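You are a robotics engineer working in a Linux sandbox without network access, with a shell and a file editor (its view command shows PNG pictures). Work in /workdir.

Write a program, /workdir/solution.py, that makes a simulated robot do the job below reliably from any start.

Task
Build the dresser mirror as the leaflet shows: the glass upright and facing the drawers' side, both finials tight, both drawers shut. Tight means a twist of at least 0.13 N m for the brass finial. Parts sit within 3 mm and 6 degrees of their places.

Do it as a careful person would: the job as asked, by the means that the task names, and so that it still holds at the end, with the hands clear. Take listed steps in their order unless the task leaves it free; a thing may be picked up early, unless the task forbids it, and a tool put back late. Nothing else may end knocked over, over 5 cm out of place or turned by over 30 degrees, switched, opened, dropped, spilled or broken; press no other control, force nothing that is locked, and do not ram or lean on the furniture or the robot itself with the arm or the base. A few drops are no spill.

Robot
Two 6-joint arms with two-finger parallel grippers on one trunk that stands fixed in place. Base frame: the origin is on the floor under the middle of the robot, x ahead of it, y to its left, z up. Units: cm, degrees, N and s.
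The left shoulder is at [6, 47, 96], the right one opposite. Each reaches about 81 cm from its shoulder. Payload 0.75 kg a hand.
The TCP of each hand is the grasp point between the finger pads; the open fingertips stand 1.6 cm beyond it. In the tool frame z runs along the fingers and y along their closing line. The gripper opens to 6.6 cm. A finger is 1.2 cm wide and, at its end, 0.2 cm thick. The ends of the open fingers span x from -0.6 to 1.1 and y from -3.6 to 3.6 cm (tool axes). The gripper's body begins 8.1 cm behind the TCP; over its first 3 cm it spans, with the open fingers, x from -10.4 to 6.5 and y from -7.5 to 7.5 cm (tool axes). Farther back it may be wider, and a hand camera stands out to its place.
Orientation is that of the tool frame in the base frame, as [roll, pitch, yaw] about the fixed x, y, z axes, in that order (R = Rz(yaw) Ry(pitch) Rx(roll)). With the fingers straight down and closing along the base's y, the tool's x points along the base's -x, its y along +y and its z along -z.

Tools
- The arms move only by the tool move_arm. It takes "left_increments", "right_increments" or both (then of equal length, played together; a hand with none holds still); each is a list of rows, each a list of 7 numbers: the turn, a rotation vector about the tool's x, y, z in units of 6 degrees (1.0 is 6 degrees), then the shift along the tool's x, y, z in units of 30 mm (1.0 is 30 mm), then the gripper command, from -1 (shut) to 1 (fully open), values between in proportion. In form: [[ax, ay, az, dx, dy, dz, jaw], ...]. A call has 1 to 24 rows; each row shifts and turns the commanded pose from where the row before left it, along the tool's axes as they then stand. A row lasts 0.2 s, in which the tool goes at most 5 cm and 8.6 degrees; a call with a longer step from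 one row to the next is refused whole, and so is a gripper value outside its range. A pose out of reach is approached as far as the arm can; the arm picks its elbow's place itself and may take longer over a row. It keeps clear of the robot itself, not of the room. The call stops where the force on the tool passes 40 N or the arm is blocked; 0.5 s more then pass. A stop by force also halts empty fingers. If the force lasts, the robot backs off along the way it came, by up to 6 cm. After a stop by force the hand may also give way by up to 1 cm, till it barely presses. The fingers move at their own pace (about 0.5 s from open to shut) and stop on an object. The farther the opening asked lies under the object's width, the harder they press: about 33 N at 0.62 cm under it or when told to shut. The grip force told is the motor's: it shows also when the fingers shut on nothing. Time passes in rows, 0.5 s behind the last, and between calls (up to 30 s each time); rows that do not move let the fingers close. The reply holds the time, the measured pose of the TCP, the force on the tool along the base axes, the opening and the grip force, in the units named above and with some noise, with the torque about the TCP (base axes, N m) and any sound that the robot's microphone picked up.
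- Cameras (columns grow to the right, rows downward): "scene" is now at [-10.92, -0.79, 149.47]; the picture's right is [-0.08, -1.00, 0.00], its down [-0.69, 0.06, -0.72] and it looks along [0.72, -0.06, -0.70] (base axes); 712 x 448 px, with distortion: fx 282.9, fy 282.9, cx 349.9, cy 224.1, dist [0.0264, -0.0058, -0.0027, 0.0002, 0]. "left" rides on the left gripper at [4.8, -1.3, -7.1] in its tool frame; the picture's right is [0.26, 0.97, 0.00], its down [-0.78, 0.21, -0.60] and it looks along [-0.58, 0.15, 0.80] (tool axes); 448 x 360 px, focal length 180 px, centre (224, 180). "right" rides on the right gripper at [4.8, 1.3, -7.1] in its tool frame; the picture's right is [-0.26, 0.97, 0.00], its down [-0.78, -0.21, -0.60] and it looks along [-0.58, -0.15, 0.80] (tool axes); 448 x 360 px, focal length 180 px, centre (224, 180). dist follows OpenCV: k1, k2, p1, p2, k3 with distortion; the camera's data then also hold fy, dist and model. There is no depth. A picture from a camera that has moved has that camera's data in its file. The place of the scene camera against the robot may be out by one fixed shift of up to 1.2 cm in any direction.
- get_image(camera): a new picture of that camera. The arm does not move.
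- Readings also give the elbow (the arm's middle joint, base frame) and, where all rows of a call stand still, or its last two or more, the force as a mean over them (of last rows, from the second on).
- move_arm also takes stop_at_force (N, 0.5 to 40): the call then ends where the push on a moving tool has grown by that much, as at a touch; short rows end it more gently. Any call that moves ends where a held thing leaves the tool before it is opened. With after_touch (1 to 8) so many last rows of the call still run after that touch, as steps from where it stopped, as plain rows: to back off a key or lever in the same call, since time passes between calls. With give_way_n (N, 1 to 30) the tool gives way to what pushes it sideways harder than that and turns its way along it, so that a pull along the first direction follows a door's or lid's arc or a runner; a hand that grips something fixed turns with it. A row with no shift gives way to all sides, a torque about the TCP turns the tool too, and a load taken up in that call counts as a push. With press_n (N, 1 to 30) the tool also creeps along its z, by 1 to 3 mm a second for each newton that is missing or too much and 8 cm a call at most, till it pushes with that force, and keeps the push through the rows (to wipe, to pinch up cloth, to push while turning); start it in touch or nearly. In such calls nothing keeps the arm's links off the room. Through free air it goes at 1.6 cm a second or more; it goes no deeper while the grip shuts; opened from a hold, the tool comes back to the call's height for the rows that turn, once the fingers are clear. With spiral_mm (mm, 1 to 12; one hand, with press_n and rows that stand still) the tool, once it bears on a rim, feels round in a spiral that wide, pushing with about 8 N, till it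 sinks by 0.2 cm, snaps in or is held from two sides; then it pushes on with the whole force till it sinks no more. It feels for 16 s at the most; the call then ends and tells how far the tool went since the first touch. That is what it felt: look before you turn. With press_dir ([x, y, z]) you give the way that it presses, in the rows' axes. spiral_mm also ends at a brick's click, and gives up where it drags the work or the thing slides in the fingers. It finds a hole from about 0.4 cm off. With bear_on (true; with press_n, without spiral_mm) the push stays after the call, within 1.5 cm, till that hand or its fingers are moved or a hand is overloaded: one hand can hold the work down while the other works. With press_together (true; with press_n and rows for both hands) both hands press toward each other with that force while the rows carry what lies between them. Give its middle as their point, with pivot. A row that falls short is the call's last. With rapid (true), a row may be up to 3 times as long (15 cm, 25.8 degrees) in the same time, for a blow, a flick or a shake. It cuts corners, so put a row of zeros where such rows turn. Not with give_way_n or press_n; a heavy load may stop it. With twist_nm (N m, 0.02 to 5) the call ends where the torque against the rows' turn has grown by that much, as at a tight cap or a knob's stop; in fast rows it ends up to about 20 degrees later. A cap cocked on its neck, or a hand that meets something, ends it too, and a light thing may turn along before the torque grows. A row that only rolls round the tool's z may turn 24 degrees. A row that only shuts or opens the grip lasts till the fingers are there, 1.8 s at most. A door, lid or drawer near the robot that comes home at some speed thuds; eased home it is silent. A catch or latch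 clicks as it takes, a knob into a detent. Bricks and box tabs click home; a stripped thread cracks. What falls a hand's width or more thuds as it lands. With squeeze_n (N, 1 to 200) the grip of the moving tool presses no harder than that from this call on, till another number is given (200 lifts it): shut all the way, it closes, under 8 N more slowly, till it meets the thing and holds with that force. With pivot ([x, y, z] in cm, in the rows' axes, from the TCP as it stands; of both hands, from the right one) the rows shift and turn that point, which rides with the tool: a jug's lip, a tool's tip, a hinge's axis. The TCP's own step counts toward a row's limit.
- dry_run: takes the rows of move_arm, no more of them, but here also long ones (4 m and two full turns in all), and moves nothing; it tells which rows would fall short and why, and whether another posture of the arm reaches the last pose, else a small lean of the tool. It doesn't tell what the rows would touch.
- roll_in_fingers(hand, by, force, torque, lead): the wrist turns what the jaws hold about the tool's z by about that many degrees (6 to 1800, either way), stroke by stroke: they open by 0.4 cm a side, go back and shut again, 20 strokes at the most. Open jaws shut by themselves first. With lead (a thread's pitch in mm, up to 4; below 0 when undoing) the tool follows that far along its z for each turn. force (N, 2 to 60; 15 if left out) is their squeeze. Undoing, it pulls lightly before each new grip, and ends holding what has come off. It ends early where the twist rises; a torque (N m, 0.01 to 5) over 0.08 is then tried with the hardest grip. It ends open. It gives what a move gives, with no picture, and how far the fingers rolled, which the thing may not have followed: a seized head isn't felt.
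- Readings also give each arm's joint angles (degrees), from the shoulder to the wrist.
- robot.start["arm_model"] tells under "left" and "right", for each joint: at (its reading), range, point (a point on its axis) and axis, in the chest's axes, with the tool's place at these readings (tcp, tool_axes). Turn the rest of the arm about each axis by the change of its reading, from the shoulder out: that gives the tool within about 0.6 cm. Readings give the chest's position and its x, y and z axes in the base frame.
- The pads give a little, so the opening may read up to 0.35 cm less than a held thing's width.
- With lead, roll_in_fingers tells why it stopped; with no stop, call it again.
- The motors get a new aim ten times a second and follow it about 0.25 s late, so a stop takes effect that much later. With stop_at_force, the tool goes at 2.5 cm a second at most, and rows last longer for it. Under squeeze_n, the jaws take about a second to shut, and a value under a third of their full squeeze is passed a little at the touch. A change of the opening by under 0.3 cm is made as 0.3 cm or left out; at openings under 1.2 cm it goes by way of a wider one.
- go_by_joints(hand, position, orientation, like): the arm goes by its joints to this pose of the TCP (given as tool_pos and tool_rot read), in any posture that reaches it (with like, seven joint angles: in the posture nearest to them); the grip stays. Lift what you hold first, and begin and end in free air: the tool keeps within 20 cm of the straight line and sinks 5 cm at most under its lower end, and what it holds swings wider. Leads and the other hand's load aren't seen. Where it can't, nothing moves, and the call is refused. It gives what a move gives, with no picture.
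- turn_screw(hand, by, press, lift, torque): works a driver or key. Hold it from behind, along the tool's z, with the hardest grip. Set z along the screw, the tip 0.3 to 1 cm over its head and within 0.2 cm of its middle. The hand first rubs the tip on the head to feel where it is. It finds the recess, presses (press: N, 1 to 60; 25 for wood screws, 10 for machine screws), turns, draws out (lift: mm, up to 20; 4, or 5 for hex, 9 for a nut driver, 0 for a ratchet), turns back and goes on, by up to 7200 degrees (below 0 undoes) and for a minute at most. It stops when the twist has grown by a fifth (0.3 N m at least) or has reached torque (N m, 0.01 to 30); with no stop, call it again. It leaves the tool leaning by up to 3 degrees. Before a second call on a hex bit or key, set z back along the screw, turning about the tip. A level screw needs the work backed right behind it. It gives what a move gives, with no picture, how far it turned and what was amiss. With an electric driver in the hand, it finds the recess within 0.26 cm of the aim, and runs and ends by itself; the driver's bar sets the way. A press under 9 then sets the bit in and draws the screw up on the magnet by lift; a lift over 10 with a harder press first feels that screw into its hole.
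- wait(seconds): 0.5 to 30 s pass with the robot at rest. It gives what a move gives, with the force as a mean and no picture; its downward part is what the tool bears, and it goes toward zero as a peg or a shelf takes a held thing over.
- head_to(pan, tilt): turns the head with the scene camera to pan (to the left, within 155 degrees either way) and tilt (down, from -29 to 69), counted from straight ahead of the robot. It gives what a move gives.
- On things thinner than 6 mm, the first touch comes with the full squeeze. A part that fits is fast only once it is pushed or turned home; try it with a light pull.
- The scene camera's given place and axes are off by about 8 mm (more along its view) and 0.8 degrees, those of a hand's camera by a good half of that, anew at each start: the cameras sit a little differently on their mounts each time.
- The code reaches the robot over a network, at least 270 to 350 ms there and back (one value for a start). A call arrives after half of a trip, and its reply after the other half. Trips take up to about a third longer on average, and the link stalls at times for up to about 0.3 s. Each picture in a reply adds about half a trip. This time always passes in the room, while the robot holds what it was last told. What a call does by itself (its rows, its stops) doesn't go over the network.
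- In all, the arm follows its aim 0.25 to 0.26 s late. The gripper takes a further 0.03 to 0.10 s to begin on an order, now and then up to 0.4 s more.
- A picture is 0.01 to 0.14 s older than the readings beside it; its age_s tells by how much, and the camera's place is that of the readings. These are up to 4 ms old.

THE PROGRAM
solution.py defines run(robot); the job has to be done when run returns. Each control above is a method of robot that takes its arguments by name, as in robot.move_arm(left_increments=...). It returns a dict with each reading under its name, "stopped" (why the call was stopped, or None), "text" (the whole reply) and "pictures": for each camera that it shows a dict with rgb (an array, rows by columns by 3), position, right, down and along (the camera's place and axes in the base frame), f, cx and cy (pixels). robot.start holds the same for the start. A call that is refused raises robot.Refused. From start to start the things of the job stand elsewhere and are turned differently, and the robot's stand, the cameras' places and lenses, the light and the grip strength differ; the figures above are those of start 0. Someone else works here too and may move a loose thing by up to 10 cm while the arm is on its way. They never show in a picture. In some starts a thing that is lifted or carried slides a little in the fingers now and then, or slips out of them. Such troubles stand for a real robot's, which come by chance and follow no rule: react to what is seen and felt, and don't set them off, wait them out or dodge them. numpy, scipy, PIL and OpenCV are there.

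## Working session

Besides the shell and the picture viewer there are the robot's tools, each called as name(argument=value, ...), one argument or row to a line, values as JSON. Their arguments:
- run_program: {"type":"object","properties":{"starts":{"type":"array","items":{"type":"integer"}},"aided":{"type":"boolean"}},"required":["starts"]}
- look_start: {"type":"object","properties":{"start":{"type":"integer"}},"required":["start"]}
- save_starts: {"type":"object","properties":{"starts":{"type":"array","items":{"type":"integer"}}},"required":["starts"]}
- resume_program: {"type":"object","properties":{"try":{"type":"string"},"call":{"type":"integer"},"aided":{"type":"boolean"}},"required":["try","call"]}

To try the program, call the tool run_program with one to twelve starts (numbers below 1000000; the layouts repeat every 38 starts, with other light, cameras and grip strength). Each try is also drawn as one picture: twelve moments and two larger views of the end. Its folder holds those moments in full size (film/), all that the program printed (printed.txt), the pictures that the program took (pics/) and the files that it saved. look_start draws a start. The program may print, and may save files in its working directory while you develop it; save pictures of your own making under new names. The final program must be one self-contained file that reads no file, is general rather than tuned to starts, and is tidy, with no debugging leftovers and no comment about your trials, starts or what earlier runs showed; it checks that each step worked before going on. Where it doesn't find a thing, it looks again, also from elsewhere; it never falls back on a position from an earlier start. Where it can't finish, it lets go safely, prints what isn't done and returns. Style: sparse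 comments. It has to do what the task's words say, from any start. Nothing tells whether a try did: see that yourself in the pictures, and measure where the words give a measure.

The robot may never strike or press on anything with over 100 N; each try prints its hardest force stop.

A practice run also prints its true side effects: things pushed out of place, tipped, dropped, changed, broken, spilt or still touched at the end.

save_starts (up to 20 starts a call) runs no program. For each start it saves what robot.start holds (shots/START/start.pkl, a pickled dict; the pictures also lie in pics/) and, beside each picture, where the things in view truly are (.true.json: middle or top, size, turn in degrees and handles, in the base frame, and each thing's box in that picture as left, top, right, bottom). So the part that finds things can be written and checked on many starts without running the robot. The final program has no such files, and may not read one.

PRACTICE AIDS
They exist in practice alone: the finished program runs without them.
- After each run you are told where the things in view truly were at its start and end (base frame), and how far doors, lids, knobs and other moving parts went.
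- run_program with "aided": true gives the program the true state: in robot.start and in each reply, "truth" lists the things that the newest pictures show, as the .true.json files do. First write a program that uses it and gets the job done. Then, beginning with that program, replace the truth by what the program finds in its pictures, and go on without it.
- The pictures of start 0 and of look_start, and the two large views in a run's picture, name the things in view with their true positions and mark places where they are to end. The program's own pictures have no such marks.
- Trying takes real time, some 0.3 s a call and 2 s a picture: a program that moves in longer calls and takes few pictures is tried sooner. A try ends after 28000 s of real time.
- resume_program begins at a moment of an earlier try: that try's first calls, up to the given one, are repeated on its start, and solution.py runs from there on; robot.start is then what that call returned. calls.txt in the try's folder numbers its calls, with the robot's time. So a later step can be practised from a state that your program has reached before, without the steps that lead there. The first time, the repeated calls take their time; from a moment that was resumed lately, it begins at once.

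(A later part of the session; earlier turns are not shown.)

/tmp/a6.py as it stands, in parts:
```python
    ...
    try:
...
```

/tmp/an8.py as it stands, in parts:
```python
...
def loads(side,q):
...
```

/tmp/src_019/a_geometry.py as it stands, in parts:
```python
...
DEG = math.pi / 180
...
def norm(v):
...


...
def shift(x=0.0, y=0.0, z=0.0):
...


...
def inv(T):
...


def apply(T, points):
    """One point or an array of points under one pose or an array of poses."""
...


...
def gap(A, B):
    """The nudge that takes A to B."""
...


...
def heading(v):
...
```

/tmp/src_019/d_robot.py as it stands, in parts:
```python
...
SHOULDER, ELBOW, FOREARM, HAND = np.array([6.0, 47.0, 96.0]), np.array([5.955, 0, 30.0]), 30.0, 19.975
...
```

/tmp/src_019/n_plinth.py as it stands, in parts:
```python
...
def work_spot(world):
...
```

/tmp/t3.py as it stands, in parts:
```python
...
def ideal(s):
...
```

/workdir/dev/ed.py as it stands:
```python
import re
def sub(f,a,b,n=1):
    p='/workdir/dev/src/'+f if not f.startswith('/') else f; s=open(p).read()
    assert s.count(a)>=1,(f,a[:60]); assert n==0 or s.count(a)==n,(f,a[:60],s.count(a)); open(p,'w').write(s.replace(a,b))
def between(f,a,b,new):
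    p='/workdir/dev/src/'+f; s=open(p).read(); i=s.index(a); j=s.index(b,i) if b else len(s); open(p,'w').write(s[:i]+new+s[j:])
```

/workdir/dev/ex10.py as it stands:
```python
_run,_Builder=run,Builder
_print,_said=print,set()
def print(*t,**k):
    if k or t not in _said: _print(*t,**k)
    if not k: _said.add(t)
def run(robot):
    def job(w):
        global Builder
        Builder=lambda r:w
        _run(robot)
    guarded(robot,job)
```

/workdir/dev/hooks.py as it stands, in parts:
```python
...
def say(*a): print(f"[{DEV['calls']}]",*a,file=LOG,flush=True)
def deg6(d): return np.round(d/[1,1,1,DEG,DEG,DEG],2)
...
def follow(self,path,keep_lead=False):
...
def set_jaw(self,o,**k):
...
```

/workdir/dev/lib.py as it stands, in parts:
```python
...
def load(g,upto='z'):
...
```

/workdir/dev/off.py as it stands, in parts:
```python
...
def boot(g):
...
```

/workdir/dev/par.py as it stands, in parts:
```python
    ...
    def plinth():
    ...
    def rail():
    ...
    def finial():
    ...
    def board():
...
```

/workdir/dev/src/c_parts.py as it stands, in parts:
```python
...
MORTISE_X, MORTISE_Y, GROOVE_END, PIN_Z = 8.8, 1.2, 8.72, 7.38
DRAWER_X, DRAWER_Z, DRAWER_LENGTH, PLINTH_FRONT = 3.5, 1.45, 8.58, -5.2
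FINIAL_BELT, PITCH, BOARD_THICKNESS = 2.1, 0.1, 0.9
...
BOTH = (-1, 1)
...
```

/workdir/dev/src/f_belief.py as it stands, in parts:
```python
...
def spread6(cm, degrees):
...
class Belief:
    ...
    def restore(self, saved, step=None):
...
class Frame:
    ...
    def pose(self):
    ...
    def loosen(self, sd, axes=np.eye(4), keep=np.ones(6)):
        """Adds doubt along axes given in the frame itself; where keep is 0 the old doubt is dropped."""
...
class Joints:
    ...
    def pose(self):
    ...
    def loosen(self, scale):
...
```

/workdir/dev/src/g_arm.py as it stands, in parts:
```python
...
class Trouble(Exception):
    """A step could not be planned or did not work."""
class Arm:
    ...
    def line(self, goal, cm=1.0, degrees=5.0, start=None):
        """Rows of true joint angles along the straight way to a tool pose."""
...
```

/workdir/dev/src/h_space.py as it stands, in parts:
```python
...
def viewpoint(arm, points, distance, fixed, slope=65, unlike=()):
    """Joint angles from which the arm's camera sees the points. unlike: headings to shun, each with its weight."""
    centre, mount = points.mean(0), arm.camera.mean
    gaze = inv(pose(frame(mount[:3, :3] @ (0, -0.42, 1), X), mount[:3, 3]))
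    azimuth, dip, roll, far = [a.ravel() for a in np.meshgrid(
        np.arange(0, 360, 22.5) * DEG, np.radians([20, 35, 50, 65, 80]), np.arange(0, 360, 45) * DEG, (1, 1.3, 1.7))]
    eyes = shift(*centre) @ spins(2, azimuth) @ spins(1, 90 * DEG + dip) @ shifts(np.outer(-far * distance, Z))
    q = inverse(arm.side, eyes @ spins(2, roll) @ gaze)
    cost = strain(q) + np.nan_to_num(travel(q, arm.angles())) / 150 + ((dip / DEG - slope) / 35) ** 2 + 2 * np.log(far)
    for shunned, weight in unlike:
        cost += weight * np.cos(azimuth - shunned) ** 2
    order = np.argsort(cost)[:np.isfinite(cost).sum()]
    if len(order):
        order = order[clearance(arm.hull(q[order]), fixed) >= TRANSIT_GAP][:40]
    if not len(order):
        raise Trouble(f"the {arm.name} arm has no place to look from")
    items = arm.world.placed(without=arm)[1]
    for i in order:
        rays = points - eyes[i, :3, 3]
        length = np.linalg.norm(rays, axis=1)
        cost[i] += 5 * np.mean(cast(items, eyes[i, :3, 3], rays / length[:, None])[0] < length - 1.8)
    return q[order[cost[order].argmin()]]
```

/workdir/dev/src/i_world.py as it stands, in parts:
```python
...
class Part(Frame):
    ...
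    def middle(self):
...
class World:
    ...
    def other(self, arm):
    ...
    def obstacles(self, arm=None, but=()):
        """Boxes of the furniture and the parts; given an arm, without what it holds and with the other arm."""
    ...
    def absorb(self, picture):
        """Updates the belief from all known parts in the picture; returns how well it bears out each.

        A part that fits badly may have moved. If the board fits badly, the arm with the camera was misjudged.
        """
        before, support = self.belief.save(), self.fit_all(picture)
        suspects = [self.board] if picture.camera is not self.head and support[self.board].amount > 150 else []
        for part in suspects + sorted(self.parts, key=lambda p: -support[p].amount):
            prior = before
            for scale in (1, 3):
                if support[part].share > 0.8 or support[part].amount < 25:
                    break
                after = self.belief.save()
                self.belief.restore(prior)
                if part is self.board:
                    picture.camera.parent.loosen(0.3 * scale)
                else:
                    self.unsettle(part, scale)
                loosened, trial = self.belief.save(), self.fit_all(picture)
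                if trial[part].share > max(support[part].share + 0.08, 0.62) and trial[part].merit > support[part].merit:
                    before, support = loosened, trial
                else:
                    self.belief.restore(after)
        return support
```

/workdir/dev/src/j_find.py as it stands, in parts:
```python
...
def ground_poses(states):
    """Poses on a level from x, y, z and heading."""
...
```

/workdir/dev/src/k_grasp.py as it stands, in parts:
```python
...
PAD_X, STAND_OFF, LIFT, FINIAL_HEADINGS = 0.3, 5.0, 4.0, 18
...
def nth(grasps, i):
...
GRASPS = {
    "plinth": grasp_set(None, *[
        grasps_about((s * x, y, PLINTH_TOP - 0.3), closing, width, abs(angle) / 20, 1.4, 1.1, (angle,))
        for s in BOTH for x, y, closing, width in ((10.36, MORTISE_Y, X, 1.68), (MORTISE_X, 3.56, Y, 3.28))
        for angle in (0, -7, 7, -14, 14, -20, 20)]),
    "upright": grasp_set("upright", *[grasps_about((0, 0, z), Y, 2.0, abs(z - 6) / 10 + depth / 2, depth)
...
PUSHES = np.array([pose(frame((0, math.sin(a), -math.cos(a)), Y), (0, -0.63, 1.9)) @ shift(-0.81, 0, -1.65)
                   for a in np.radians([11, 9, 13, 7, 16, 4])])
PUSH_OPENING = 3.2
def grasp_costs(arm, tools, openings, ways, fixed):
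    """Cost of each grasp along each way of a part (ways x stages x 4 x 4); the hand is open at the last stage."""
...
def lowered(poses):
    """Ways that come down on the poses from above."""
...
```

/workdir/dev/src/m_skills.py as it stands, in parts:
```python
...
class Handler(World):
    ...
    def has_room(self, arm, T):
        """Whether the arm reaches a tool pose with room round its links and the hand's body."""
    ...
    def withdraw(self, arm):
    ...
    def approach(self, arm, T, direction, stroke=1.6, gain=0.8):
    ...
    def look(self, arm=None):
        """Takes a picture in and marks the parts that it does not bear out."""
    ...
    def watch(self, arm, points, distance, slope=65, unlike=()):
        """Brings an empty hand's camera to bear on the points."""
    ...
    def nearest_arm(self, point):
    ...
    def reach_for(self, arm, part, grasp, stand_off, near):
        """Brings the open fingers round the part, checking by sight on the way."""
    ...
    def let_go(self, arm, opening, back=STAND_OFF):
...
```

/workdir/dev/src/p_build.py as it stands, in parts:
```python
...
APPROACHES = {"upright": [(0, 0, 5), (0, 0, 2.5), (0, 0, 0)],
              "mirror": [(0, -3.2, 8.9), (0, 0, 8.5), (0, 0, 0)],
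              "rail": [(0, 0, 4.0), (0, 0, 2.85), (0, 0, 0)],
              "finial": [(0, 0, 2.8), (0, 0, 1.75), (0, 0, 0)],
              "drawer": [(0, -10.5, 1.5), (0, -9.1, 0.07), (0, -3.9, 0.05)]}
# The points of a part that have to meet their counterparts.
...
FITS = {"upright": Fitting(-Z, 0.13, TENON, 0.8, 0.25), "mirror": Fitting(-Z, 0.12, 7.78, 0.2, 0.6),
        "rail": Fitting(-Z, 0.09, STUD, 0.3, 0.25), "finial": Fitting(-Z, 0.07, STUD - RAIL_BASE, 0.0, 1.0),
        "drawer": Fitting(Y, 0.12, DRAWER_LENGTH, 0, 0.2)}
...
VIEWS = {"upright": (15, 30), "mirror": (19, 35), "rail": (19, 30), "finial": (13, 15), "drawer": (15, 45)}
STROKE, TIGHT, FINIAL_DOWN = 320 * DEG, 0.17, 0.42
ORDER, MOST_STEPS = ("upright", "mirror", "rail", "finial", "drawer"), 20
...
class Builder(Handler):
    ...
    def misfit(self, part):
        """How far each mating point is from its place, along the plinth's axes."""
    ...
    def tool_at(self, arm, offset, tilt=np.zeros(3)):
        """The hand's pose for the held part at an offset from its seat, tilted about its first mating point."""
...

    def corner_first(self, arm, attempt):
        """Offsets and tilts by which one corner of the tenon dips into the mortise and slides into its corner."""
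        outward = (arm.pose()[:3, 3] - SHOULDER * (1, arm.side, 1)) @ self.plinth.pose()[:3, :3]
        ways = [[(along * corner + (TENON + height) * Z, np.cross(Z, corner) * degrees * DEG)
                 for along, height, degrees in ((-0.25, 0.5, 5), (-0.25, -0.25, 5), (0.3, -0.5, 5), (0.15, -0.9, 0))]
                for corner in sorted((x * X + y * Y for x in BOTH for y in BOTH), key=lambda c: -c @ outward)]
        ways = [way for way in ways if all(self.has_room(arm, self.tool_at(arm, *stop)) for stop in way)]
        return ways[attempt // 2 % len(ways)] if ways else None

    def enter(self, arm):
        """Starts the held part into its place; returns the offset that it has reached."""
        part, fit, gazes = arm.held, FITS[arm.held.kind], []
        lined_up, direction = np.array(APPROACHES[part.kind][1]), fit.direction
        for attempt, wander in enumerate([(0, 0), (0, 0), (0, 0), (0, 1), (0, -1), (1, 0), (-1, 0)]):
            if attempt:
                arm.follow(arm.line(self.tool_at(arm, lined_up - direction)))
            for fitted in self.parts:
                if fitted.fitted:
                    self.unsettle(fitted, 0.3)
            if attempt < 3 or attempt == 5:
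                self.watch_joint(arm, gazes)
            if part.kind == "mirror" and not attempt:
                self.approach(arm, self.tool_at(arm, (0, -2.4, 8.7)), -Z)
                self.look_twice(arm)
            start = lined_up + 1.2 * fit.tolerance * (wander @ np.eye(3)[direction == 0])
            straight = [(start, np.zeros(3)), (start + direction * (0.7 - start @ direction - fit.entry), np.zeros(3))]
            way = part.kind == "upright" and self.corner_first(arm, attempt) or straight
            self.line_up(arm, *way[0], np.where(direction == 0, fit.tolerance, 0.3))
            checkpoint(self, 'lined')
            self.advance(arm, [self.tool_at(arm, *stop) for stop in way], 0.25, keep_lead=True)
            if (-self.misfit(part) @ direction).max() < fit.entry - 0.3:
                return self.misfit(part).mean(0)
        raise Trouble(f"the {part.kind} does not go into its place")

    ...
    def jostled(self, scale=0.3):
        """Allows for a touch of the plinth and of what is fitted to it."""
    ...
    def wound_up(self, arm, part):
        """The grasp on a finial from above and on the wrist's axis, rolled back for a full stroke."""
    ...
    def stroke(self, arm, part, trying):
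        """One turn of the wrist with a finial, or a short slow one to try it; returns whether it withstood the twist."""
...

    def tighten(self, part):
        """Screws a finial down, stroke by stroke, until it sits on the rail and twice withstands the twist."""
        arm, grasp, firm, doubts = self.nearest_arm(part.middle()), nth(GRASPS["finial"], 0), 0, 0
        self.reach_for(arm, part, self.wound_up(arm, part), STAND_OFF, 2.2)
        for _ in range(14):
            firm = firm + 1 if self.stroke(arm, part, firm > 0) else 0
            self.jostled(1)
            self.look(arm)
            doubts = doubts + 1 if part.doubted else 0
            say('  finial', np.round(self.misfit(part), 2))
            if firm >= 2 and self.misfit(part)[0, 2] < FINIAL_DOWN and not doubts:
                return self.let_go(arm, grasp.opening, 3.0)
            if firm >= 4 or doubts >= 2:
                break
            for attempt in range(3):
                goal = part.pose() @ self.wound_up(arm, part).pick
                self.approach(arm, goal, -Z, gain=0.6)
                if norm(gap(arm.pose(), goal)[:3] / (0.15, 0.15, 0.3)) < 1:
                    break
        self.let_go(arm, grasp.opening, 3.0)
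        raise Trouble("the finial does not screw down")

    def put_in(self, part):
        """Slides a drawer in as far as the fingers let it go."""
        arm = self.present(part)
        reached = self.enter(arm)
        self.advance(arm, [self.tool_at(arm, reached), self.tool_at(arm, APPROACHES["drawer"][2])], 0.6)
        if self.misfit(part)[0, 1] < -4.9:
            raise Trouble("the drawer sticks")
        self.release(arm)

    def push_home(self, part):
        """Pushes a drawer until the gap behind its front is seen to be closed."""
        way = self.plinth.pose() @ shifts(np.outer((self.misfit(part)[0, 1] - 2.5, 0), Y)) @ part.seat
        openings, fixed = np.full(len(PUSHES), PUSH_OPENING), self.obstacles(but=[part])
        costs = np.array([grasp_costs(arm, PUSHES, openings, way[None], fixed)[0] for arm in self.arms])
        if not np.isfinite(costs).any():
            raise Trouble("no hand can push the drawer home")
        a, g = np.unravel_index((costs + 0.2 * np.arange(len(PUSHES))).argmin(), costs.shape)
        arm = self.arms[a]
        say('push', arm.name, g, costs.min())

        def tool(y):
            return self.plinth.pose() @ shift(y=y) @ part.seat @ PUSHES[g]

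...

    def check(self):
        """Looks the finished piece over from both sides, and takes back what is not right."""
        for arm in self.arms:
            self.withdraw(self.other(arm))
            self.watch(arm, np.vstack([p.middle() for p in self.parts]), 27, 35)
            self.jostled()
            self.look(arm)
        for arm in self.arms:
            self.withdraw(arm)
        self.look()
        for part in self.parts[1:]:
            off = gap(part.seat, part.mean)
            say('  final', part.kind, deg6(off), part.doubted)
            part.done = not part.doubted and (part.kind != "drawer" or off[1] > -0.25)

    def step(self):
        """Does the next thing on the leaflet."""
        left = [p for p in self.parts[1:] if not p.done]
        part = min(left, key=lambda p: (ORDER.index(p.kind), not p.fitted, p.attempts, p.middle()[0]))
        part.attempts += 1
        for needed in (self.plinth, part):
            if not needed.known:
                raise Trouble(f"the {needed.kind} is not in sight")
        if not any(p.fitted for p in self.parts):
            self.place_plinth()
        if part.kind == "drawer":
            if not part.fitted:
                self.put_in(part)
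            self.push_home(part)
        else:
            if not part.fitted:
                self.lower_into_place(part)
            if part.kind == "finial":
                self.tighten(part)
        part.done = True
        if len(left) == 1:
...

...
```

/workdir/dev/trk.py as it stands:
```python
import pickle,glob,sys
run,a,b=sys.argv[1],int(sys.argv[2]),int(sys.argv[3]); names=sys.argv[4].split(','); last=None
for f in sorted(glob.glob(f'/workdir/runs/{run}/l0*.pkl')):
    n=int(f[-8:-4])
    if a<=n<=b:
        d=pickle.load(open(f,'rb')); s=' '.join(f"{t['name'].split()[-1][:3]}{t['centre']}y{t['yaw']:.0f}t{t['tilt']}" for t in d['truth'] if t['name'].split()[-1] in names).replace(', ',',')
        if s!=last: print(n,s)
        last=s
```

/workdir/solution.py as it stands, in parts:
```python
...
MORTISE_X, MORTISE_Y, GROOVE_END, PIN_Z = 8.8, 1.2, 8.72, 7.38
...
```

```bash
cd /workdir/dev && cat > /tmp/a7.py <<'E'
import sys; sys.path.insert(0,'/workdir/dev')
from off import *; boot(globals())
files=sorted(glob.glob('/workdir/runs/022_*/l*.pkl')); res=[]
w=None
for f in files:
    d=pickle.load(open(f,'rb'))
    if d['f']>200 or d['told'][2,3]>92: continue
    w=restore(Builder,type('R',(),dict(start=None))(),pickle.loads(d['after']))
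    if not w.plinth.known: continue
    C=w.belief.nodes[d['camera']].pose(); e=apply(inv(w.plinth.pose()),C[:3,3])
    for c in itertools.product((-9.6,9.6),(-3.6,3.6)):
        pt=apply(inv(C)@w.plinth.pose(),(*c,0.3)); v=e-(*c,0)
        for k in (0,1):
            if pt[2]>3 and abs(pt[0]/pt[2])<1.1 and -.9<pt[1]/pt[2]<0.1 and v[k]*np.sign(c[k])>0 and norm(v)<36: res.append((v[2]/abs(v[k]),f.split('/')[-2],int(f[-8:-4]),c,norm(v)))
res.sort(); 
for r in res[:14]: print(r)
E
OMP_NUM_THREADS=1 python3 /tmp/a7.py; cat > /tmp/a8.py <<'E'
import sys; sys.path.insert(0,'/tmp')
from t3 import *
for s in range(38):
    w=ideal(s); g=work_spot(w); P=ground_poses(g); tops=apply(w.board.pose()@P,[(-MORTISE_X, MORTISE_Y, 0), (MORTISE_X, MORTISE_Y, 0)])
    print(s,w.board.pose()[:2,3],'%.0f'%(heading(w.board.pose()[:3,0])/DEG),'spot',g[:2],'%.0f'%(g[3]/DEG),'reach %.1f'%np.linalg.norm(tops[..., :2] - SHOULDER[:2] * [(1, 1), (1, -1)], axis=-1).max(),'over %.1f'%(-16 - apply(P, [(-11.2, -5.2, 0), (11.2, -5.2, 0)])[..., 1].min()))
E
OMP_NUM_THREADS=1 python3 /tmp/a8.py | paste - -
```

```text
(np.float64(0.44883353283106314), '022_start2', 18, (-9.6, -3.6), 25.171699297722242)
(np.float64(0.44883353283106314), '022_start2', 18, (9.6, -3.6), 23.645047740758606)
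(np.float64(0.460767157519602), '022_start0', 20, (9.6, 3.6), 14.177366834200738)
(np.float64(0.5050155318333347), '022_start2', 16, (-9.6, -3.6), 27.28754563031325)
(np.float64(0.5050155318333347), '022_start2', 16, (9.6, -3.6), 26.0776243601078)
(np.float64(0.5518595208151598), '022_start0', 18, (9.6, 3.6), 16.63144764768706)
(np.float64(0.5822258446311476), '022_start2', 27, (-9.6, -3.6), 25.539696465953725)
(np.float64(0.6977369859275486), '022_start2', 25, (-9.6, -3.6), 27.458629537477634)
(np.float64(0.7144497892758573), '022_start2', 32, (-9.6, -3.6), 26.140514656469772)
(np.float64(0.7144497892758573), '022_start2', 32, (9.6, -3.6), 22.970614096096014)
(np.float64(0.7585081951231017), '022_start0', 25, (9.6, 3.6), 13.787135426552524)
(np.float64(0.7784994685851518), '022_start13', 111, (-9.6, -3.6), 26.393611668150122)
(np.float64(0.7784994685851518), '022_start13', 111, (-9.6, 3.6), 24.089788410507666)
(np.float64(0.8071401931397048), '022_start4', 136, (-9.6, -3.6), 24.80674434262372)
import 0.6211884021759033 {'plinth': 56, 'upright': 266, 'mirror': 460, 'rail': 104, 'drawer': 89, 'finial': 34}	0 [53.1  5.1] -90 spot [  5.  -11.5] 0 reach 53.1 over 0.7
1 [47.  0.] -90 spot [ 0.  -8.5] 0 reach 50.9 over -2.3	2 [47.  5.] -90 spot [ 4.5 -8.5] 0 reach 51.3 over -2.3
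3 [52.6  5.3] -88 spot [  5.  -11.5] 0 reach 53.0 over 0.7	4 [47.1 -0.1] -92 spot [ 0.  -8.5] 0 reach 51.1 over -2.3
5 [52. 10.] -90 spot [ 10.  -11.5] 0 reach 52.3 over 0.7	6 [51.3  5.4] -93 spot [  5.5 -11.5] 0 reach 51.7 over 0.7
7 [47. 15.] -90 spot [14. -8.] -4 reach 51.6 over -2.0	8 [52.3  0.6] -89 spot [  0.5 -11.5] 0 reach 52.5 over 0.7
9 [52.7  5. ] -88 spot [  5.  -11.5] 0 reach 52.9 over 0.7	10 [51.8 10.3] -91 spot [ 10.5 -11.5] 0 reach 52.1 over 0.7
11 [46.2  6.7] -93 spot [ 6.5 -7. ] 0 reach 51.3 over -3.8	12 [46.4  5.3] -91 spot [ 5.  -7.5] 0 reach 51.4 over -3.3
13 [52. -5.] -90 spot [ -1.5 -11.5] 0 reach 54.9 over 0.7	14 [47.1  1. ] -90 spot [ 0.5 -8.5] 0 reach 51.4 over -2.3
15 [57.1  0.3] -90 spot [  0.5 -11.5] 0 reach 56.0 over 0.7	16 [46.9  5.5] -89 spot [ 5.  -8.5] 0 reach 51.3 over -2.3
17 [52. 15.] -90 spot [ 14.  -11.5] 0 reach 53.0 over 0.7	18 [52.2  5.7] -90 spot [  5.5 -11.5] 0 reach 52.6 over 0.7
19 [42.6  3.3] -91 spot [ 3. -4.] 0 reach 51.1 over -6.8	20 [51.5 16.3] -88 spot [ 14.  -11.5] 0 reach 53.9 over 0.7
21 [47. -5.] -90 spot [-1. -9.] 0 reach 53.7 over -1.8	22 [42.  0.] -90 spot [ 0.  -3.5] 0 reach 50.9 over -7.3
23 [42.  5.] -90 spot [ 4.5 -3.5] 0 reach 51.3 over -7.3	24 [44.5  0.5] -90 spot [ 0. -6.] 0 reach 51.3 over -4.8
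25 [48.2 14.8] -89 spot [ 14. -10.] 0 reach 51.5 over -0.8	26 [52.3  6.9] -90 spot [  7.  -11.5] 0 reach 52.6 over 0.7
27 [47.7 -3.1] -90 spot [-1.  -9.5] 0 reach 52.3 over -1.3	28 [47. 10.] -90 spot [ 9.5 -8.5] 0 reach 51.3 over -2.3
29 [47.  5.] -90 spot [ 4.5 -8.5] 0 reach 51.3 over -2.3	30 [42.8 10.7] -91 spot [10. -4.] 0 reach 51.5 over -6.8
31 [45.8 15.5] -92 spot [14. -7.] 0 reach 51.9 over -3.8	32 [51.7  6. ] -89 spot [  6.  -11.5] 0 reach 52.2 over 0.7
33 [46.1 11.2] -89 spot [11.  -7.5] 0 reach 51.3 over -3.3	34 [47. 15.] -90 spot [14. -8.] -4 reach 51.6 over -2.0
35 [42. -5.] -90 spot [-1.5 -4. ] 0 reach 53.3 over -6.8	36 [47.5  4.6] -88 spot [ 4. -9.] 0 reach 51.5 over -1.8
37 [51.1  0.8] -89 spot [  1.  -11.5] 0 reach 51.9 over 0.7	
```

```bash
cd /workdir/dev && (OMP_NUM_THREADS=1 python3 zp.py 022_start0 2 20:9.6,3.6,0.4:3 18:9.6,3.6,0.4:3; cp /tmp/m.png /tmp/m2.png; OMP_NUM_THREADS=1 python3 zp.py 022_start2 2 18:-9.6,-3.6,0.4:3 18:9.6,-3.6,0.4:3); python3 -c "
import cv2,numpy as np
cv2.imwrite('/tmp/m.png',np.vstack([cv2.imread('/tmp/m.png'),cv2.imread('/tmp/m2.png')]))"; python3 trk.py 022_start0 60 500 plinth | awk 'NR%2==0' | cut -c1-60 | paste - - - | head -20
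```

```text
82 pli[52.5,6.6,77.8]y-175t0	86 pli[45.7,1.7,77.8]y-118t0	103 pli[42.4,-0.8,77.8]y-93t0
406 pli[41.7,-1.5,77.8]y-91t0	416 pli[41.3,-2.2,77.8]y-94t0	426 pli[41.2,-2.7,77.8]y-96t0
436 pli[40.6,-3.3,77.8]y-100t0		
```

View /tmp/m.png

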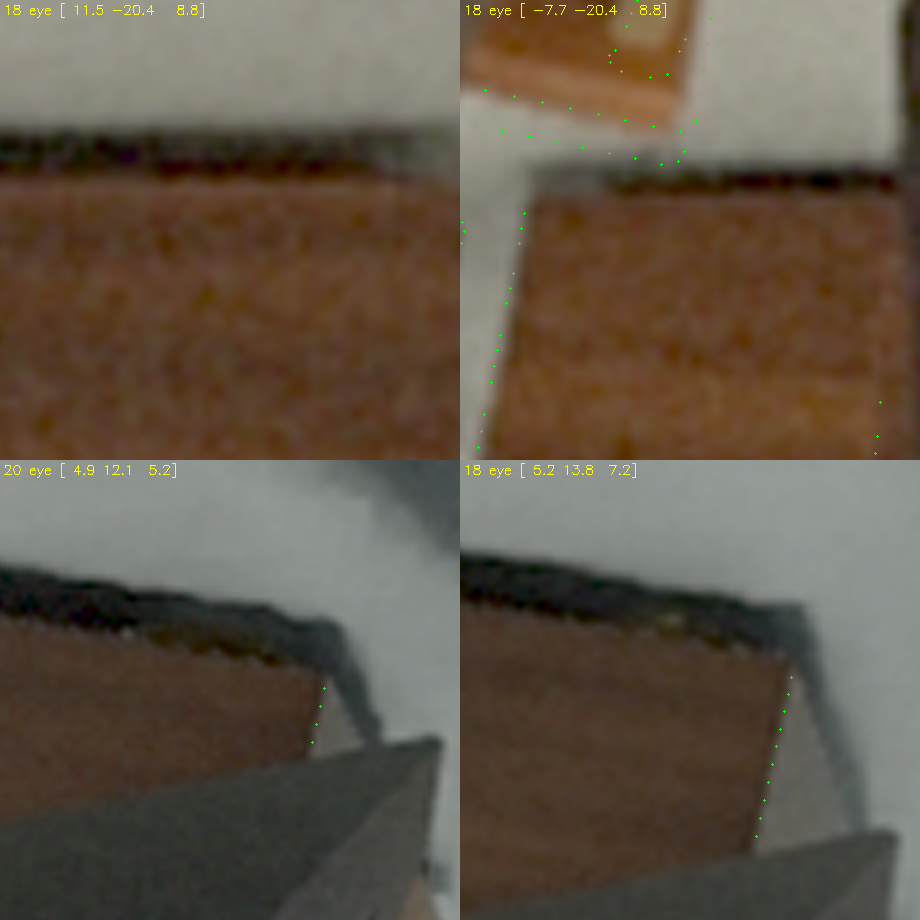

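```bash
cd /workdir/dev && python3 - <<'E'
from ed import *
sub('h_space.py',"np.arange(0, 360, 45) * DEG, (1, 1.3, 1.7))]","np.arange(0, 360, 45) * DEG,\n        (1, 1.3, 1.7, 2.2))]")
sub('i_world.py','''                if trial[part].share > max(support[part].share + 0.08, 0.62) and trial[part].merit > support[part].merit:
''','''                needed = max(support[part].share + 0.08, 0.75 if part is self.plinth else 0.62)
                if trial[part].share > needed and trial[part].merit > support[part].merit:
''')
between('p_build.py','    def tighten(self, part):','    def put_in(','''    def tighten(self, part):
        """Screws a finial down, stroke by stroke, until it twice withstands the twist, and looks that it sits."""
        arm, grasp, firm, doubts = self.nearest_arm(part.middle()), nth(GRASPS["finial"], 0), 0, 0
        self.reach_for(arm, part, self.wound_up(arm, part), STAND_OFF, 2.2)
        for _ in range(14):
            firm = firm + 1 if self.stroke(arm, part, firm > 0) else 0
            self.jostled(1)
            self.look(arm)
            doubts = doubts + 1 if part.doubted else 0
            say('  finial', np.round(self.misfit(part), 2))
            if firm >= 2 or doubts >= 2:
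                break
            for _ in range(3):
                goal = part.pose() @ self.wound_up(arm, part).pick
                self.approach(arm, goal, -Z, gain=0.6)
                if norm(gap(arm.pose(), goal)[:3] / (0.15, 0.15, 0.3)) < 1:
                    break
        self.let_go(arm, grasp.opening, 3.0)
        self.look_over(arm)
        for push in (1.5, 2.2):
            if self.misfit(self.rail)[:, 2].max() > FRAME_DOWN or DEV.pop('force_press', 0):
                self.look_over(self.press_frame(push))
        if firm < 2 or part.doubted or self.misfit(part)[0, 2] > FINIAL_DOWN:
            raise Trouble("the finial does not screw down")

    def look_over(self, arm):
        """Looks at the whole piece, allowing that the hand may have pulled the frame up by a finial."""
        fitted = [p for p in self.parts if p.fitted]
        self.withdraw(self.other(arm))
        self.watch(arm, [p.middle() for p in fitted + [self.plinth]], 28, 25)
        self.jostled()
        for part in fitted:
            if part.kind != "drawer":
                part.loosen(spread6((0, 0, 0.2), (0, 0.5 * (part is self.rail), 0)))
        self.look(arm)
        say('  over', ' '.join(p.kind[:3] + str(np.round(self.misfit(p)[:, 2], 2)) for p in fitted))

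    def press_frame(self, cm):
        """Pinches the crest and pushes the frame down into its mortises; returns the arm."""
        grasps = GRASPS["rail"]
        arm, g = self.handiest(self.rail, grasps.pick, grasps.opening, grasps.cost + 1 + grasps.tool[:, 2, 2],
                               lowered(self.rail.pose()[None])[0])
        self.reach_for(arm, self.rail, nth(grasps, g), STAND_OFF, 2.2)
        arm.set_jaw(0)
        start = arm.pose()
        arm.follow(np.vstack([arm.line(shift(z=-cm) @ start, 0.3), arm.line(shift(z=-0.5) @ start)]))
        self.let_go(arm, grasps.opening[g])
        return arm

    def handiest(self, part, tools, openings, extra, way):
        """The arm and the number of the tool pose on a fitted part that suit a way best."""
        fixed = self.obstacles(but=[part])
        costs = np.array([grasp_costs(arm, tools, openings, way[None], fixed)[0] for arm in self.arms]) + extra
        if not np.isfinite(costs).any():
            raise Trouble(f"no hand can push on the {part.kind}")
        a, g = np.unravel_index(costs.argmin(), costs.shape)
        say('push', part.kind, a, g, costs.min())
        return self.arms[a], g

''')
between('p_build.py','        openings, fixed = np.full(len(PUSHES)','        def tool(y):','''        arm, g = self.handiest(part, PUSHES, np.full(len(PUSHES), PUSH_OPENING), 0.2 * np.arange(len(PUSHES)), way)

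''')
between('p_build.py','    def check(self):','    def step(self):','''    def check(self):
        """Looks the finished piece over from both sides, and takes back what is not right."""
        for arm in self.arms:
            self.look_over(arm)
        for part in self.parts[1:]:
            off = gap(part.seat, part.mean)
            say('  final', part.kind, deg6(off), part.doubted)
            flawed = {"drawer": off[1] < -0.25, "finial": off[2] > FINIAL_DOWN, "mirror": abs(off[3]) > 5 * DEG}
            part.done = not (part.doubted or flawed.get(part.kind))

''')
sub('p_build.py','STROKE, TIGHT, FINIAL_DOWN = 320 * DEG, 0.17, 0.42','STROKE, TIGHT, FRAME_DOWN, FINIAL_DOWN = 320 * DEG, 0.17, 0.18, 0.35')
E
OMP_NUM_THREADS=1 python3 /tmp/a6.py; (echo "DEV['force_press']=1"; cat ex10.py) > /tmp/ex.py; ./res.sh 022_start13 298 /tmp/ex.py
```

```text
393 right 3.5 eye [-17.38  -5.62  17.1 ] 0.11470532417297363
484 right 3.5 eye [-17.68  -5.59  27.77] 0.09413790702819824
437 left -3.5 eye [17.66 -4.75 16.66] 0.11928510665893555
561 right 3.5 eye [-12.91  -5.57  21.99] 0.09546661376953125
built
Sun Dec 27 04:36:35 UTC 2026
```

resume_program(
  try="022_start13",
  call=298,
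  aided=true,
)

```text
start 13: the program ran to its end; ended at 1281 s after 236 calls; force stops 0; side effects: none; picture: runs/029_start13/film.png
truly, at the start (base frame, cm): mirror plinth middle [57.0, -5.0, 77.8], turned -90.0 degrees; mirror upright middle [41.5, 19.5, 76.8], turned -55.0 degrees; trinket drawer middle [63.7, 21.6, 76.7], turned 117.0 degrees; mirror upright middle [47.5, 19.5, 76.8], turned -55.0 degrees; trinket drawer middle [41.2, -20.6, 76.7], turned -108.0 degrees; framed mirror middle [63.5, -30.0, 82.0], turned -90.0 degrees; crest rail middle [54.5, -30.0, 76.7], turned -90.0 degrees; brass finial middle [40.4, -33.5, 76.1], turned -106.0 degrees; brass finial middle [36.9, -38.5, 76.1], turned -147.0 degrees; mirror project board middle [52.0, -5.0, 75.2], turned -90.0 degrees
truly, at the end (base frame, cm): mirror plinth middle [41.1, -2.6, 77.8], turned -90.0 degrees; mirror upright middle [42.3, 6.1, 89.1], turned -92.0 degrees; trinket drawer middle [39.2, 0.9, 78.1], turned -90.0 degrees; mirror upright middle [42.3, -11.4, 89.1], turned 89.0 degrees; trinket drawer middle [39.1, -6.0, 78.1], turned -90.0 degrees; framed mirror middle [42.3, -2.6, 89.4], turned -90.0 degrees; crest rail middle [42.3, -2.6, 99.0], turned -90.0 degrees; brass finial middle [42.3, -11.4, 100.2], turned -128.0 degrees; brass finial middle [42.3, 6.1, 100.2], turned 166.0 degrees
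The dresser mirror is built.
```

```bash
cd /workdir/dev && ./lg 029_start13 365 700 "CHECKPOINT\|near\|reached\|sits" 170 | awk -F'[][]' '$2<400 || !/  mv /' | grep -v "look .*dra:.*dra err" | cut -c1-170 | head -120
```

```text
[365] look left boa:0.99/183 pli:1.00/152 mir:0.86/11 rai:0.88/55 dra:0.92/221 fin:0.91/67  pli err[-0.3  0.1  0.2] t0
[365]   finial [[0.04 0.   0.2 ]]
[366]   anchor moved [ 0.05 -0.06 -0.52  0.26  0.17  0.36]
[367]   mv l 12 at [ 41.9   6.1 101.1] miss [ 0.02  0.02 -0.11  0.19 -0.04 -0.02] F [12.9, -14.8, 3.7] w 4.79
[368] move_arm  | stopped in row 21 (left hand): the torque grew by the amount asked; the commanded pose is now the measured one 
[368]   screw 273 in row 21  twist 0.24 2.27 [ 41.72   6.05 101.19]
[369]   bore [ 41.88   6.14 101.07] [-3.7, 5.0, -2.1]
[371] look left boa:0.99/173 pli:1.00/65 mir:1.00/14 upr:0.92/4 rai:0.92/99 dra:0.94/250 fin:0.85/80  pli err[-0.3 -0.   0.2] t0
[371]   finial [[0.01 0.03 0.13]]
[372]   anchor moved [ 0.05 -0.07 -0.28  0.   -0.    0.08]
[373]   mv l 11 at [ 42.    6.3 101.2] miss [ 0.01 -0.02  0.09 -0.18 -0.2  -0.18] F [12.4, -14.6, 4.8] w 4.79
[374] move_arm  | stopped in row 4 (left hand): the torque grew by the amount asked; the commanded pose is now the measured one 
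[374]   screw 3 in row 4 ( twist 0.23 2.27 [ 41.93   6.32 101.23]
[375]   bore [ 42.01   6.32 101.2 ] [-4.1, 4.9, -0.3]
[377] look left boa:1.00/186 pli:1.00/60 mir:1.00/15 upr:0.91/3 rai:0.89/102 dra:0.93/238 fin:0.90/80  pli err[-0.3 -0.   0.2] t0
[377]   finial [[-0.01  0.04  0.08]]
[378]   jaw l 4.8 -> 4.79 0.1 [ 41.92   6.49 103.15]
[379]   anchor moved [-0.07  0.06  0.57 -0.16 -0.16  0.03]
[380]   mv l 3 at [ 41.8   6.6 104.6] miss [-0.04  0.02 -0.07 -0.02  0.03 -0.01] F [-10.0, 11.6, -5.9] w 4.79
[382]   mv l 27 at [ 23.9  -3.9 101.6] miss [ 0.02  0.04  0.05 -0.32  0.03  0.33] F [0.1, -2.1, 3.4] w 6.58
[383] look left boa:0.95/136 pli:0.95/85 mir:0.94/351 upr:0.92/113 upr:0.88/93 rai:0.99/164 dra:0.97/112 fin:0.93/80 fin:0.95/74  pli err[-0.3  0.   0.2] t0
[383]   over mir[-0.02  0.02] upr[-0.01] upr[0.04] rai[0.05 0.04] fin[0.12] fin[0.1]
[383] push rail 1 6 0.1339745962155613
[384]   mv l 18 at [ 32.1  49.3 108.7] miss [ 0.09  0.05  0.01  0.04 -0.29  0.03] F [5.8, -0.4, 3.7] w 6.58
[385]   mv r 17 at [ 42.   -5.8 104.6] miss [-0.   -0.03 -0.13 -0.21  0.02 -0.16] F [-5.2, -7.1, -1.8] w 3.57
[386] look right boa:0.98/281 pli:0.99/132 upr:0.87/2 rai:0.93/141 dra:0.96/24 fin:0.88/28 fin:0.86/77  pli err[-0.3  0.   0.2] t0
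[387]   mv r 12 at [ 41.9  -4.4 102.2] miss [ 0.04 -0.   -0.11 -0.21  0.14  0.01] F [0.6, -1.0, 2.2] w 3.57
[388] look right upr:0.40/4 boa:1.00/195 pli:1.00/136 rai:0.92/139 dra:0.99/20 fin:0.93/14 fin:0.87/100  pli err[-0.3  0.   0.2] t0
[389]   mv r 6 at [ 41.9  -3.3 100.5] miss [ 0.03 -0.01  0.05 -0.05 -0.19 -0.16] F [0.9, 0.4, 2.6] w 3.57
[390]   jaw r 0.0 -> 1.12 23.9 [ 41.95  -3.23 100.45]
[392]   mv r 8 at [ 41.9  -3.3 100.4] miss [-0.07 -0.04  0.46  0.62 -0.31 -0.11] F [-1.4, -0.8, -4.3] w 1.12
[393]   jaw r 3.56 -> 3.5 0.2 [ 41.79  -3.32 100.42]
[395]   mv r 7 at [ 41.7  -6.  104.7] miss [-0.02 -0.06 -0.05 -0.01  0.16  0.14] F [-0.5, 0.0, -4.9] w 3.5
[396]   mv r 18 at [ 26.8  -3.5 106.2] miss [ 0.01  0.02  0.18  0.4   0.14 -0.25] F [1.6, 1.1, 3.0] w 6.61
[397] look right boa:0.91/347 pli:0.98/73 mir:0.90/291 upr:0.94/79 upr:0.87/86 rai:0.84/167 dra:0.50/10 dra:0.92/117 fin:0.88/82  pli err[-0.3  0.   0.2] t0
[397]   over mir[0.01 0.02] upr[0.01] upr[0.05] rai[-0.06  0.01] fin[0.14] fin[0.11]
[397] plan drawer right 0 cost 1.0 take 0.7 direct
[399]   mv r 25 at [ 52.1 -61.5  82.3] miss [ 0.04  0.02 -0.01 -0.08  0.13 -0.04] F [2.8, -0.3, 2.8] w 2.17
[400] look right boa:0.94/222 dra:0.90/180  pli err[-0.3  0.   0.2] t0
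[402] look right boa:0.82/204 dra:0.93/152  pli err[-0.3  0.   0.2] t0
[404]   jaw r 0.0 -> 0.32 23.9 [ 51.92 -61.62  77.06]
[411]   gaze off blind 90
[415]   lined [[0.05, -0.03, -0.18]]
[416]   lined [[-0.02, -0.05, 0.02]]
[417]   felt [[-0.12, -8.37, 0.09]]
[419]   misfit [[-0.1, -8.35, 0.12]]
[421]   gaze off blind 90
[425]   lined [[0.03, 0.01, 0.05]]
[426]   felt [[-0.07, -7.85, 0.14]]
[428]   misfit [[-0.02, -7.82, 0.15]]
[429]   felt [[-0.04, -3.9, 0.14]]
[431]   misfit [[-0.06, -3.86, 0.11]]
[432]   jaw r 2.2 -> 2.2 0.1 [33.62 -3.34 79.37]
[435] look right boa:1.00/10 pli:0.97/130 dra:0.93/118  pli err[-0.3 -0.   0.2] t0
[436] look left boa:1.00/241 pli:0.94/79 mir:0.90/158 upr:1.00/9 upr:0.83/52 rai:0.83/63 dra:0.86/80 dra:0.94/168 fin:0.80/75  pli err[-0.3 -0.   0.2] t0
[436]   released [-0.1  -3.92 -0.08  2.16  0.81 -0.21]
[436] push drawer 1 0 0.7939228090466186
[439] look right boa:0.69/32 pli:1.00/27 dra:0.87/104  pli err[-0.3 -0.1  0.2] t0
[441]   pushed [-0.13  0.21 -0.22  0.06  0.57  0.07]
[443] look right boa:0.58/63 pli:0.72/108 dra:0.62/112  pli err[-0.3  0.   0.2] t0
[443]   shut [-0.05 -0.04 -0.02  0.06  0.07  0.01]
[443] plan drawer left 32 cost 6.1 take 0.7 spot [43.42 54.06 74.08]
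[447] look left boa:1.00/76 dra:0.92/228  pli err[-0.3  0.   0.2] t0
[449] look left boa:1.00/48 dra:0.90/216  pli err[-0.3  0.   0.2] t0
[451]   jaw l 0.0 -> 0.32 24.1 [63.   24.17 78.15]
[459]   jaw l 2.2 -> 2.2 0.2 [41.53 50.99 77.26]
[462] look left dra:0.77/233  pli err[-0.3  0.   0.2] t0
[462] plan drawer left 0 cost 1.5 take 0.7 direct
[464] look left dra:0.93/207  pli err[-0.3  0.   0.2] t0
[466] look left dra:0.91/194  pli err[-0.3  0.   0.2] t0
[468]   jaw l 0.0 -> 0.32 24.3 [46.33 53.08 77.11]
[475]   gaze off blind 68
[479]   lined [[-0.0, -0.03, -0.13]]
[480]   lined [[-0.04, -0.05, 0.0]]
[481]   felt [[0.19, -8.42, 0.15]]
[483]   misfit [[0.23, -8.45, 0.19]]
[485]   gaze off blind 69
[489]   lined [[-0.06, 0.05, 0.06]]
[490]   felt [[0.24, -8.43, 0.13]]
[492]   misfit [[0.23, -8.47, 0.13]]
[494]   gaze off blind 68
[498]   lined [[0.05, 0.01, -0.01]]
[499]   felt [[0.23, -8.44, 0.08]]
[501]   misfit [[0.23, -8.48, 0.13]]
[505]   lined [[0.11, 0.1, 0.09]]
[506]   lined [[-0.1, 0.04, 0.02]]
[507]   felt [[0.11, -7.87, 0.23]]
[509]   misfit [[0.15, -7.89, 0.24]]
[510]   felt [[0.1, -4.0, 0.15]]
[512]   misfit [[0.0, -4.02, 0.02]]
[513]   jaw l 2.2 -> 2.2 0.1 [33.42  3.53 79.54]
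[516] look left boa:1.00/31 pli:0.96/88 dra:0.87/63 dra:0.88/103  pli err[-0.3 -0.1  0.2] t0
[517] look right boa:0.87/104 pli:0.93/165 mir:0.98/87 upr:0.83/11 upr:1.00/31 dra:0.81/90 dra:0.87/160  pli err[-0.3 -0.1  0.2] t0
[517]   released [-0.02 -3.91 -0.06  1.46  0.09  0.38]
[517] push drawer 1 0 0.8485271157109959
[522] look right boa:0.78/32 pli:1.00/11 dra:0.89/102  pli err[-0.3 -0.1  0.2] t0
[524]   pushed [-0.14  0.25 -0.19  0.01  0.78  0.31]
[526] look right boa:0.93/44 pli:0.53/77 dra:0.75/72 dra:0.64/118  pli err[-0.2  0.   0.2] t0
[526]   shut [ 0.02 -0.06 -0.01 -0.08  0.16  0.05]
[530] look left boa:1.00/238 pli:0.96/96 mir:0.93/251 upr:0.90/71 upr:0.97/99 rai:0.93/135 dra:0.89/55 dra:1.00/5 fin:0.95/74 fin:0.87/71  pli err[-0.2 -0.1  0.2] t0
[530]   over mir[0.03 0.05] upr[0.01] upr[-0.07] rai[0.04 0.05] dra[-0.01] dra[0.01] fin[0.1] fin[0.09]
[533] look right boa:0.91/308 pli:0.84/94 mir:0.92/254 upr:0.99/102 upr:0.97/67 rai:0.93/125 dra:1.00/13 dra:0.87/61 fin:0.88/75 fin:0.93/83  pli err[-0.2 -0.   0.2] t0
[533]   over mir[ 0.02 -0.01] upr[-0.01] upr[0.07] rai[0.   0.03] dra[0.01] dra[0.02] fin[0.13] fin[0.06]
[533]   final mirror [-0.02 -0.02  0.01  0.    0.1   0.35] False
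[533]   final upright [-0.01 -0.   -0.01  0.    0.    0.9 ] False
[533]   final upright [ 0.    0.01  0.07 -0.03  0.01 -0.88] False
[533]   final rail [-0.04 -0.01  0.02  0.18 -0.07  0.15] False
[533]   final drawer [-0.03 -0.13  0.01  0.02 -0.02  0.12] False
[533]   final drawer [ 0.   -0.07  0.    0.13  0.02 -0.14] False
[533]   final finial [-0.02 -0.03  0.13  0.18 -0.06  0.  ] False
[533]   final finial [ 0.01  0.01  0.06  0.21 -0.09 -0.02] False
[534] cpu 56.314014425
```

```bash
cd /workdir/dev && python3 - <<'E'
from ed import *
between('p_build.py','    def corner_first(','    def enter(','''    def corner_first(self, arm, attempt):
        """Offsets and tilts by which one corner of a tenon or drawer dips into its opening and slides to the corner."""
        fit, lined_up = FITS[arm.held.kind], np.array(APPROACHES[arm.held.kind][1])
        inward, ahead = fit.direction, -lined_up @ fit.direction - fit.entry
        outward = (arm.pose()[:3, 3] - SHOULDER * (1, arm.side, 1)) @ self.plinth.pose()[:3, :3]
        corners = np.array(list(itertools.product(BOTH, BOTH))) @ np.eye(3)[inward == 0]
        ways = [[(lined_up + along * corner + (ahead + depth) * inward, np.cross(corner, inward) * degrees * DEG)
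                 for along, depth, degrees in ((-0.25, -ahead, 5), (-0.25, 0.25, 5), (0.3, 0.5, 5), (0.15, 0.9, 0))]
                for corner in corners[np.argsort(-corners @ outward)]]
        ways = [way for way in ways if all(self.has_room(arm, self.tool_at(arm, *stop)) for stop in way)]
        return ways[attempt // 2 % len(ways)] if ways else None

''')
sub('p_build.py','way = part.kind == "upright" and self','way = part.kind in ("upright", "drawer") and self')
sub('p_build.py','(0, -10.5, 1.5), (0, -9.1, 0.07), (0, -3.9, 0.05)]','(0, -10.5, 1.5), (0, -9.35, 0.09), (0, -3.9, 0.08)]')
sub('c_parts.py',"3.5, 1.45, 8.58, -5.2","3.5, 1.5, 8.58, -5.2")
E
grep -c "slipped" /workdir/runs/0[12]*/log.txt | grep -v ":0"; grep -h "TROUBLE" /workdir/runs/02[2-9]*/log.txt /workdir/runs/018*/log.txt | sed 's/\[[0-9]*\]//' | sort | uniq -c | sort -rn | head -20; ./mk.sh ex10.py
```

```text
/workdir/runs/011_start13/log.txt:2
/workdir/runs/013_start1/log.txt:2
/workdir/runs/016_start26/log.txt:2
     79  TROUBLE no hand can push the drawer home
     19  TROUBLE Traceback (most recent call last):
     18  TROUBLE no grasp brings the drawer to its place
     15  TROUBLE the finial is out of reach from above
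      5  TROUBLE the left arm has no room
      4  TROUBLE the right arm was stopped in row 4 (right hand): the force on the tool passed its limit at 40 N (the readings are from after the stop)
      3  TROUBLE the finial is not where it was
      3  TROUBLE the finial does not screw down
      3  TROUBLE the fingers missed the finial
      2  TROUBLE the left arm has no place to look from
      2  TROUBLE the fingers missed the plinth
      1  TROUBLE the upright does not go into its place
      1  TROUBLE the right arm was stopped in row 7 (right hand): the force on the tool passed its limit at 40 N (the readings are from after the stop)
      1  TROUBLE the right arm was stopped in row 6 (right hand): the held thing left the tool
      1  TROUBLE the right arm has no place to look from
      1  TROUBLE the plinth is not where it was
      1  TROUBLE the mirror does not go all the way down
      1  TROUBLE the left arm was stopped in row 6 (left hand): the held thing left the tool
      1  TROUBLE the left arm was stopped in row 5 (left hand): the held thing left the tool
      1  TROUBLE the drawer sticks
built
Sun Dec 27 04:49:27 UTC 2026
```

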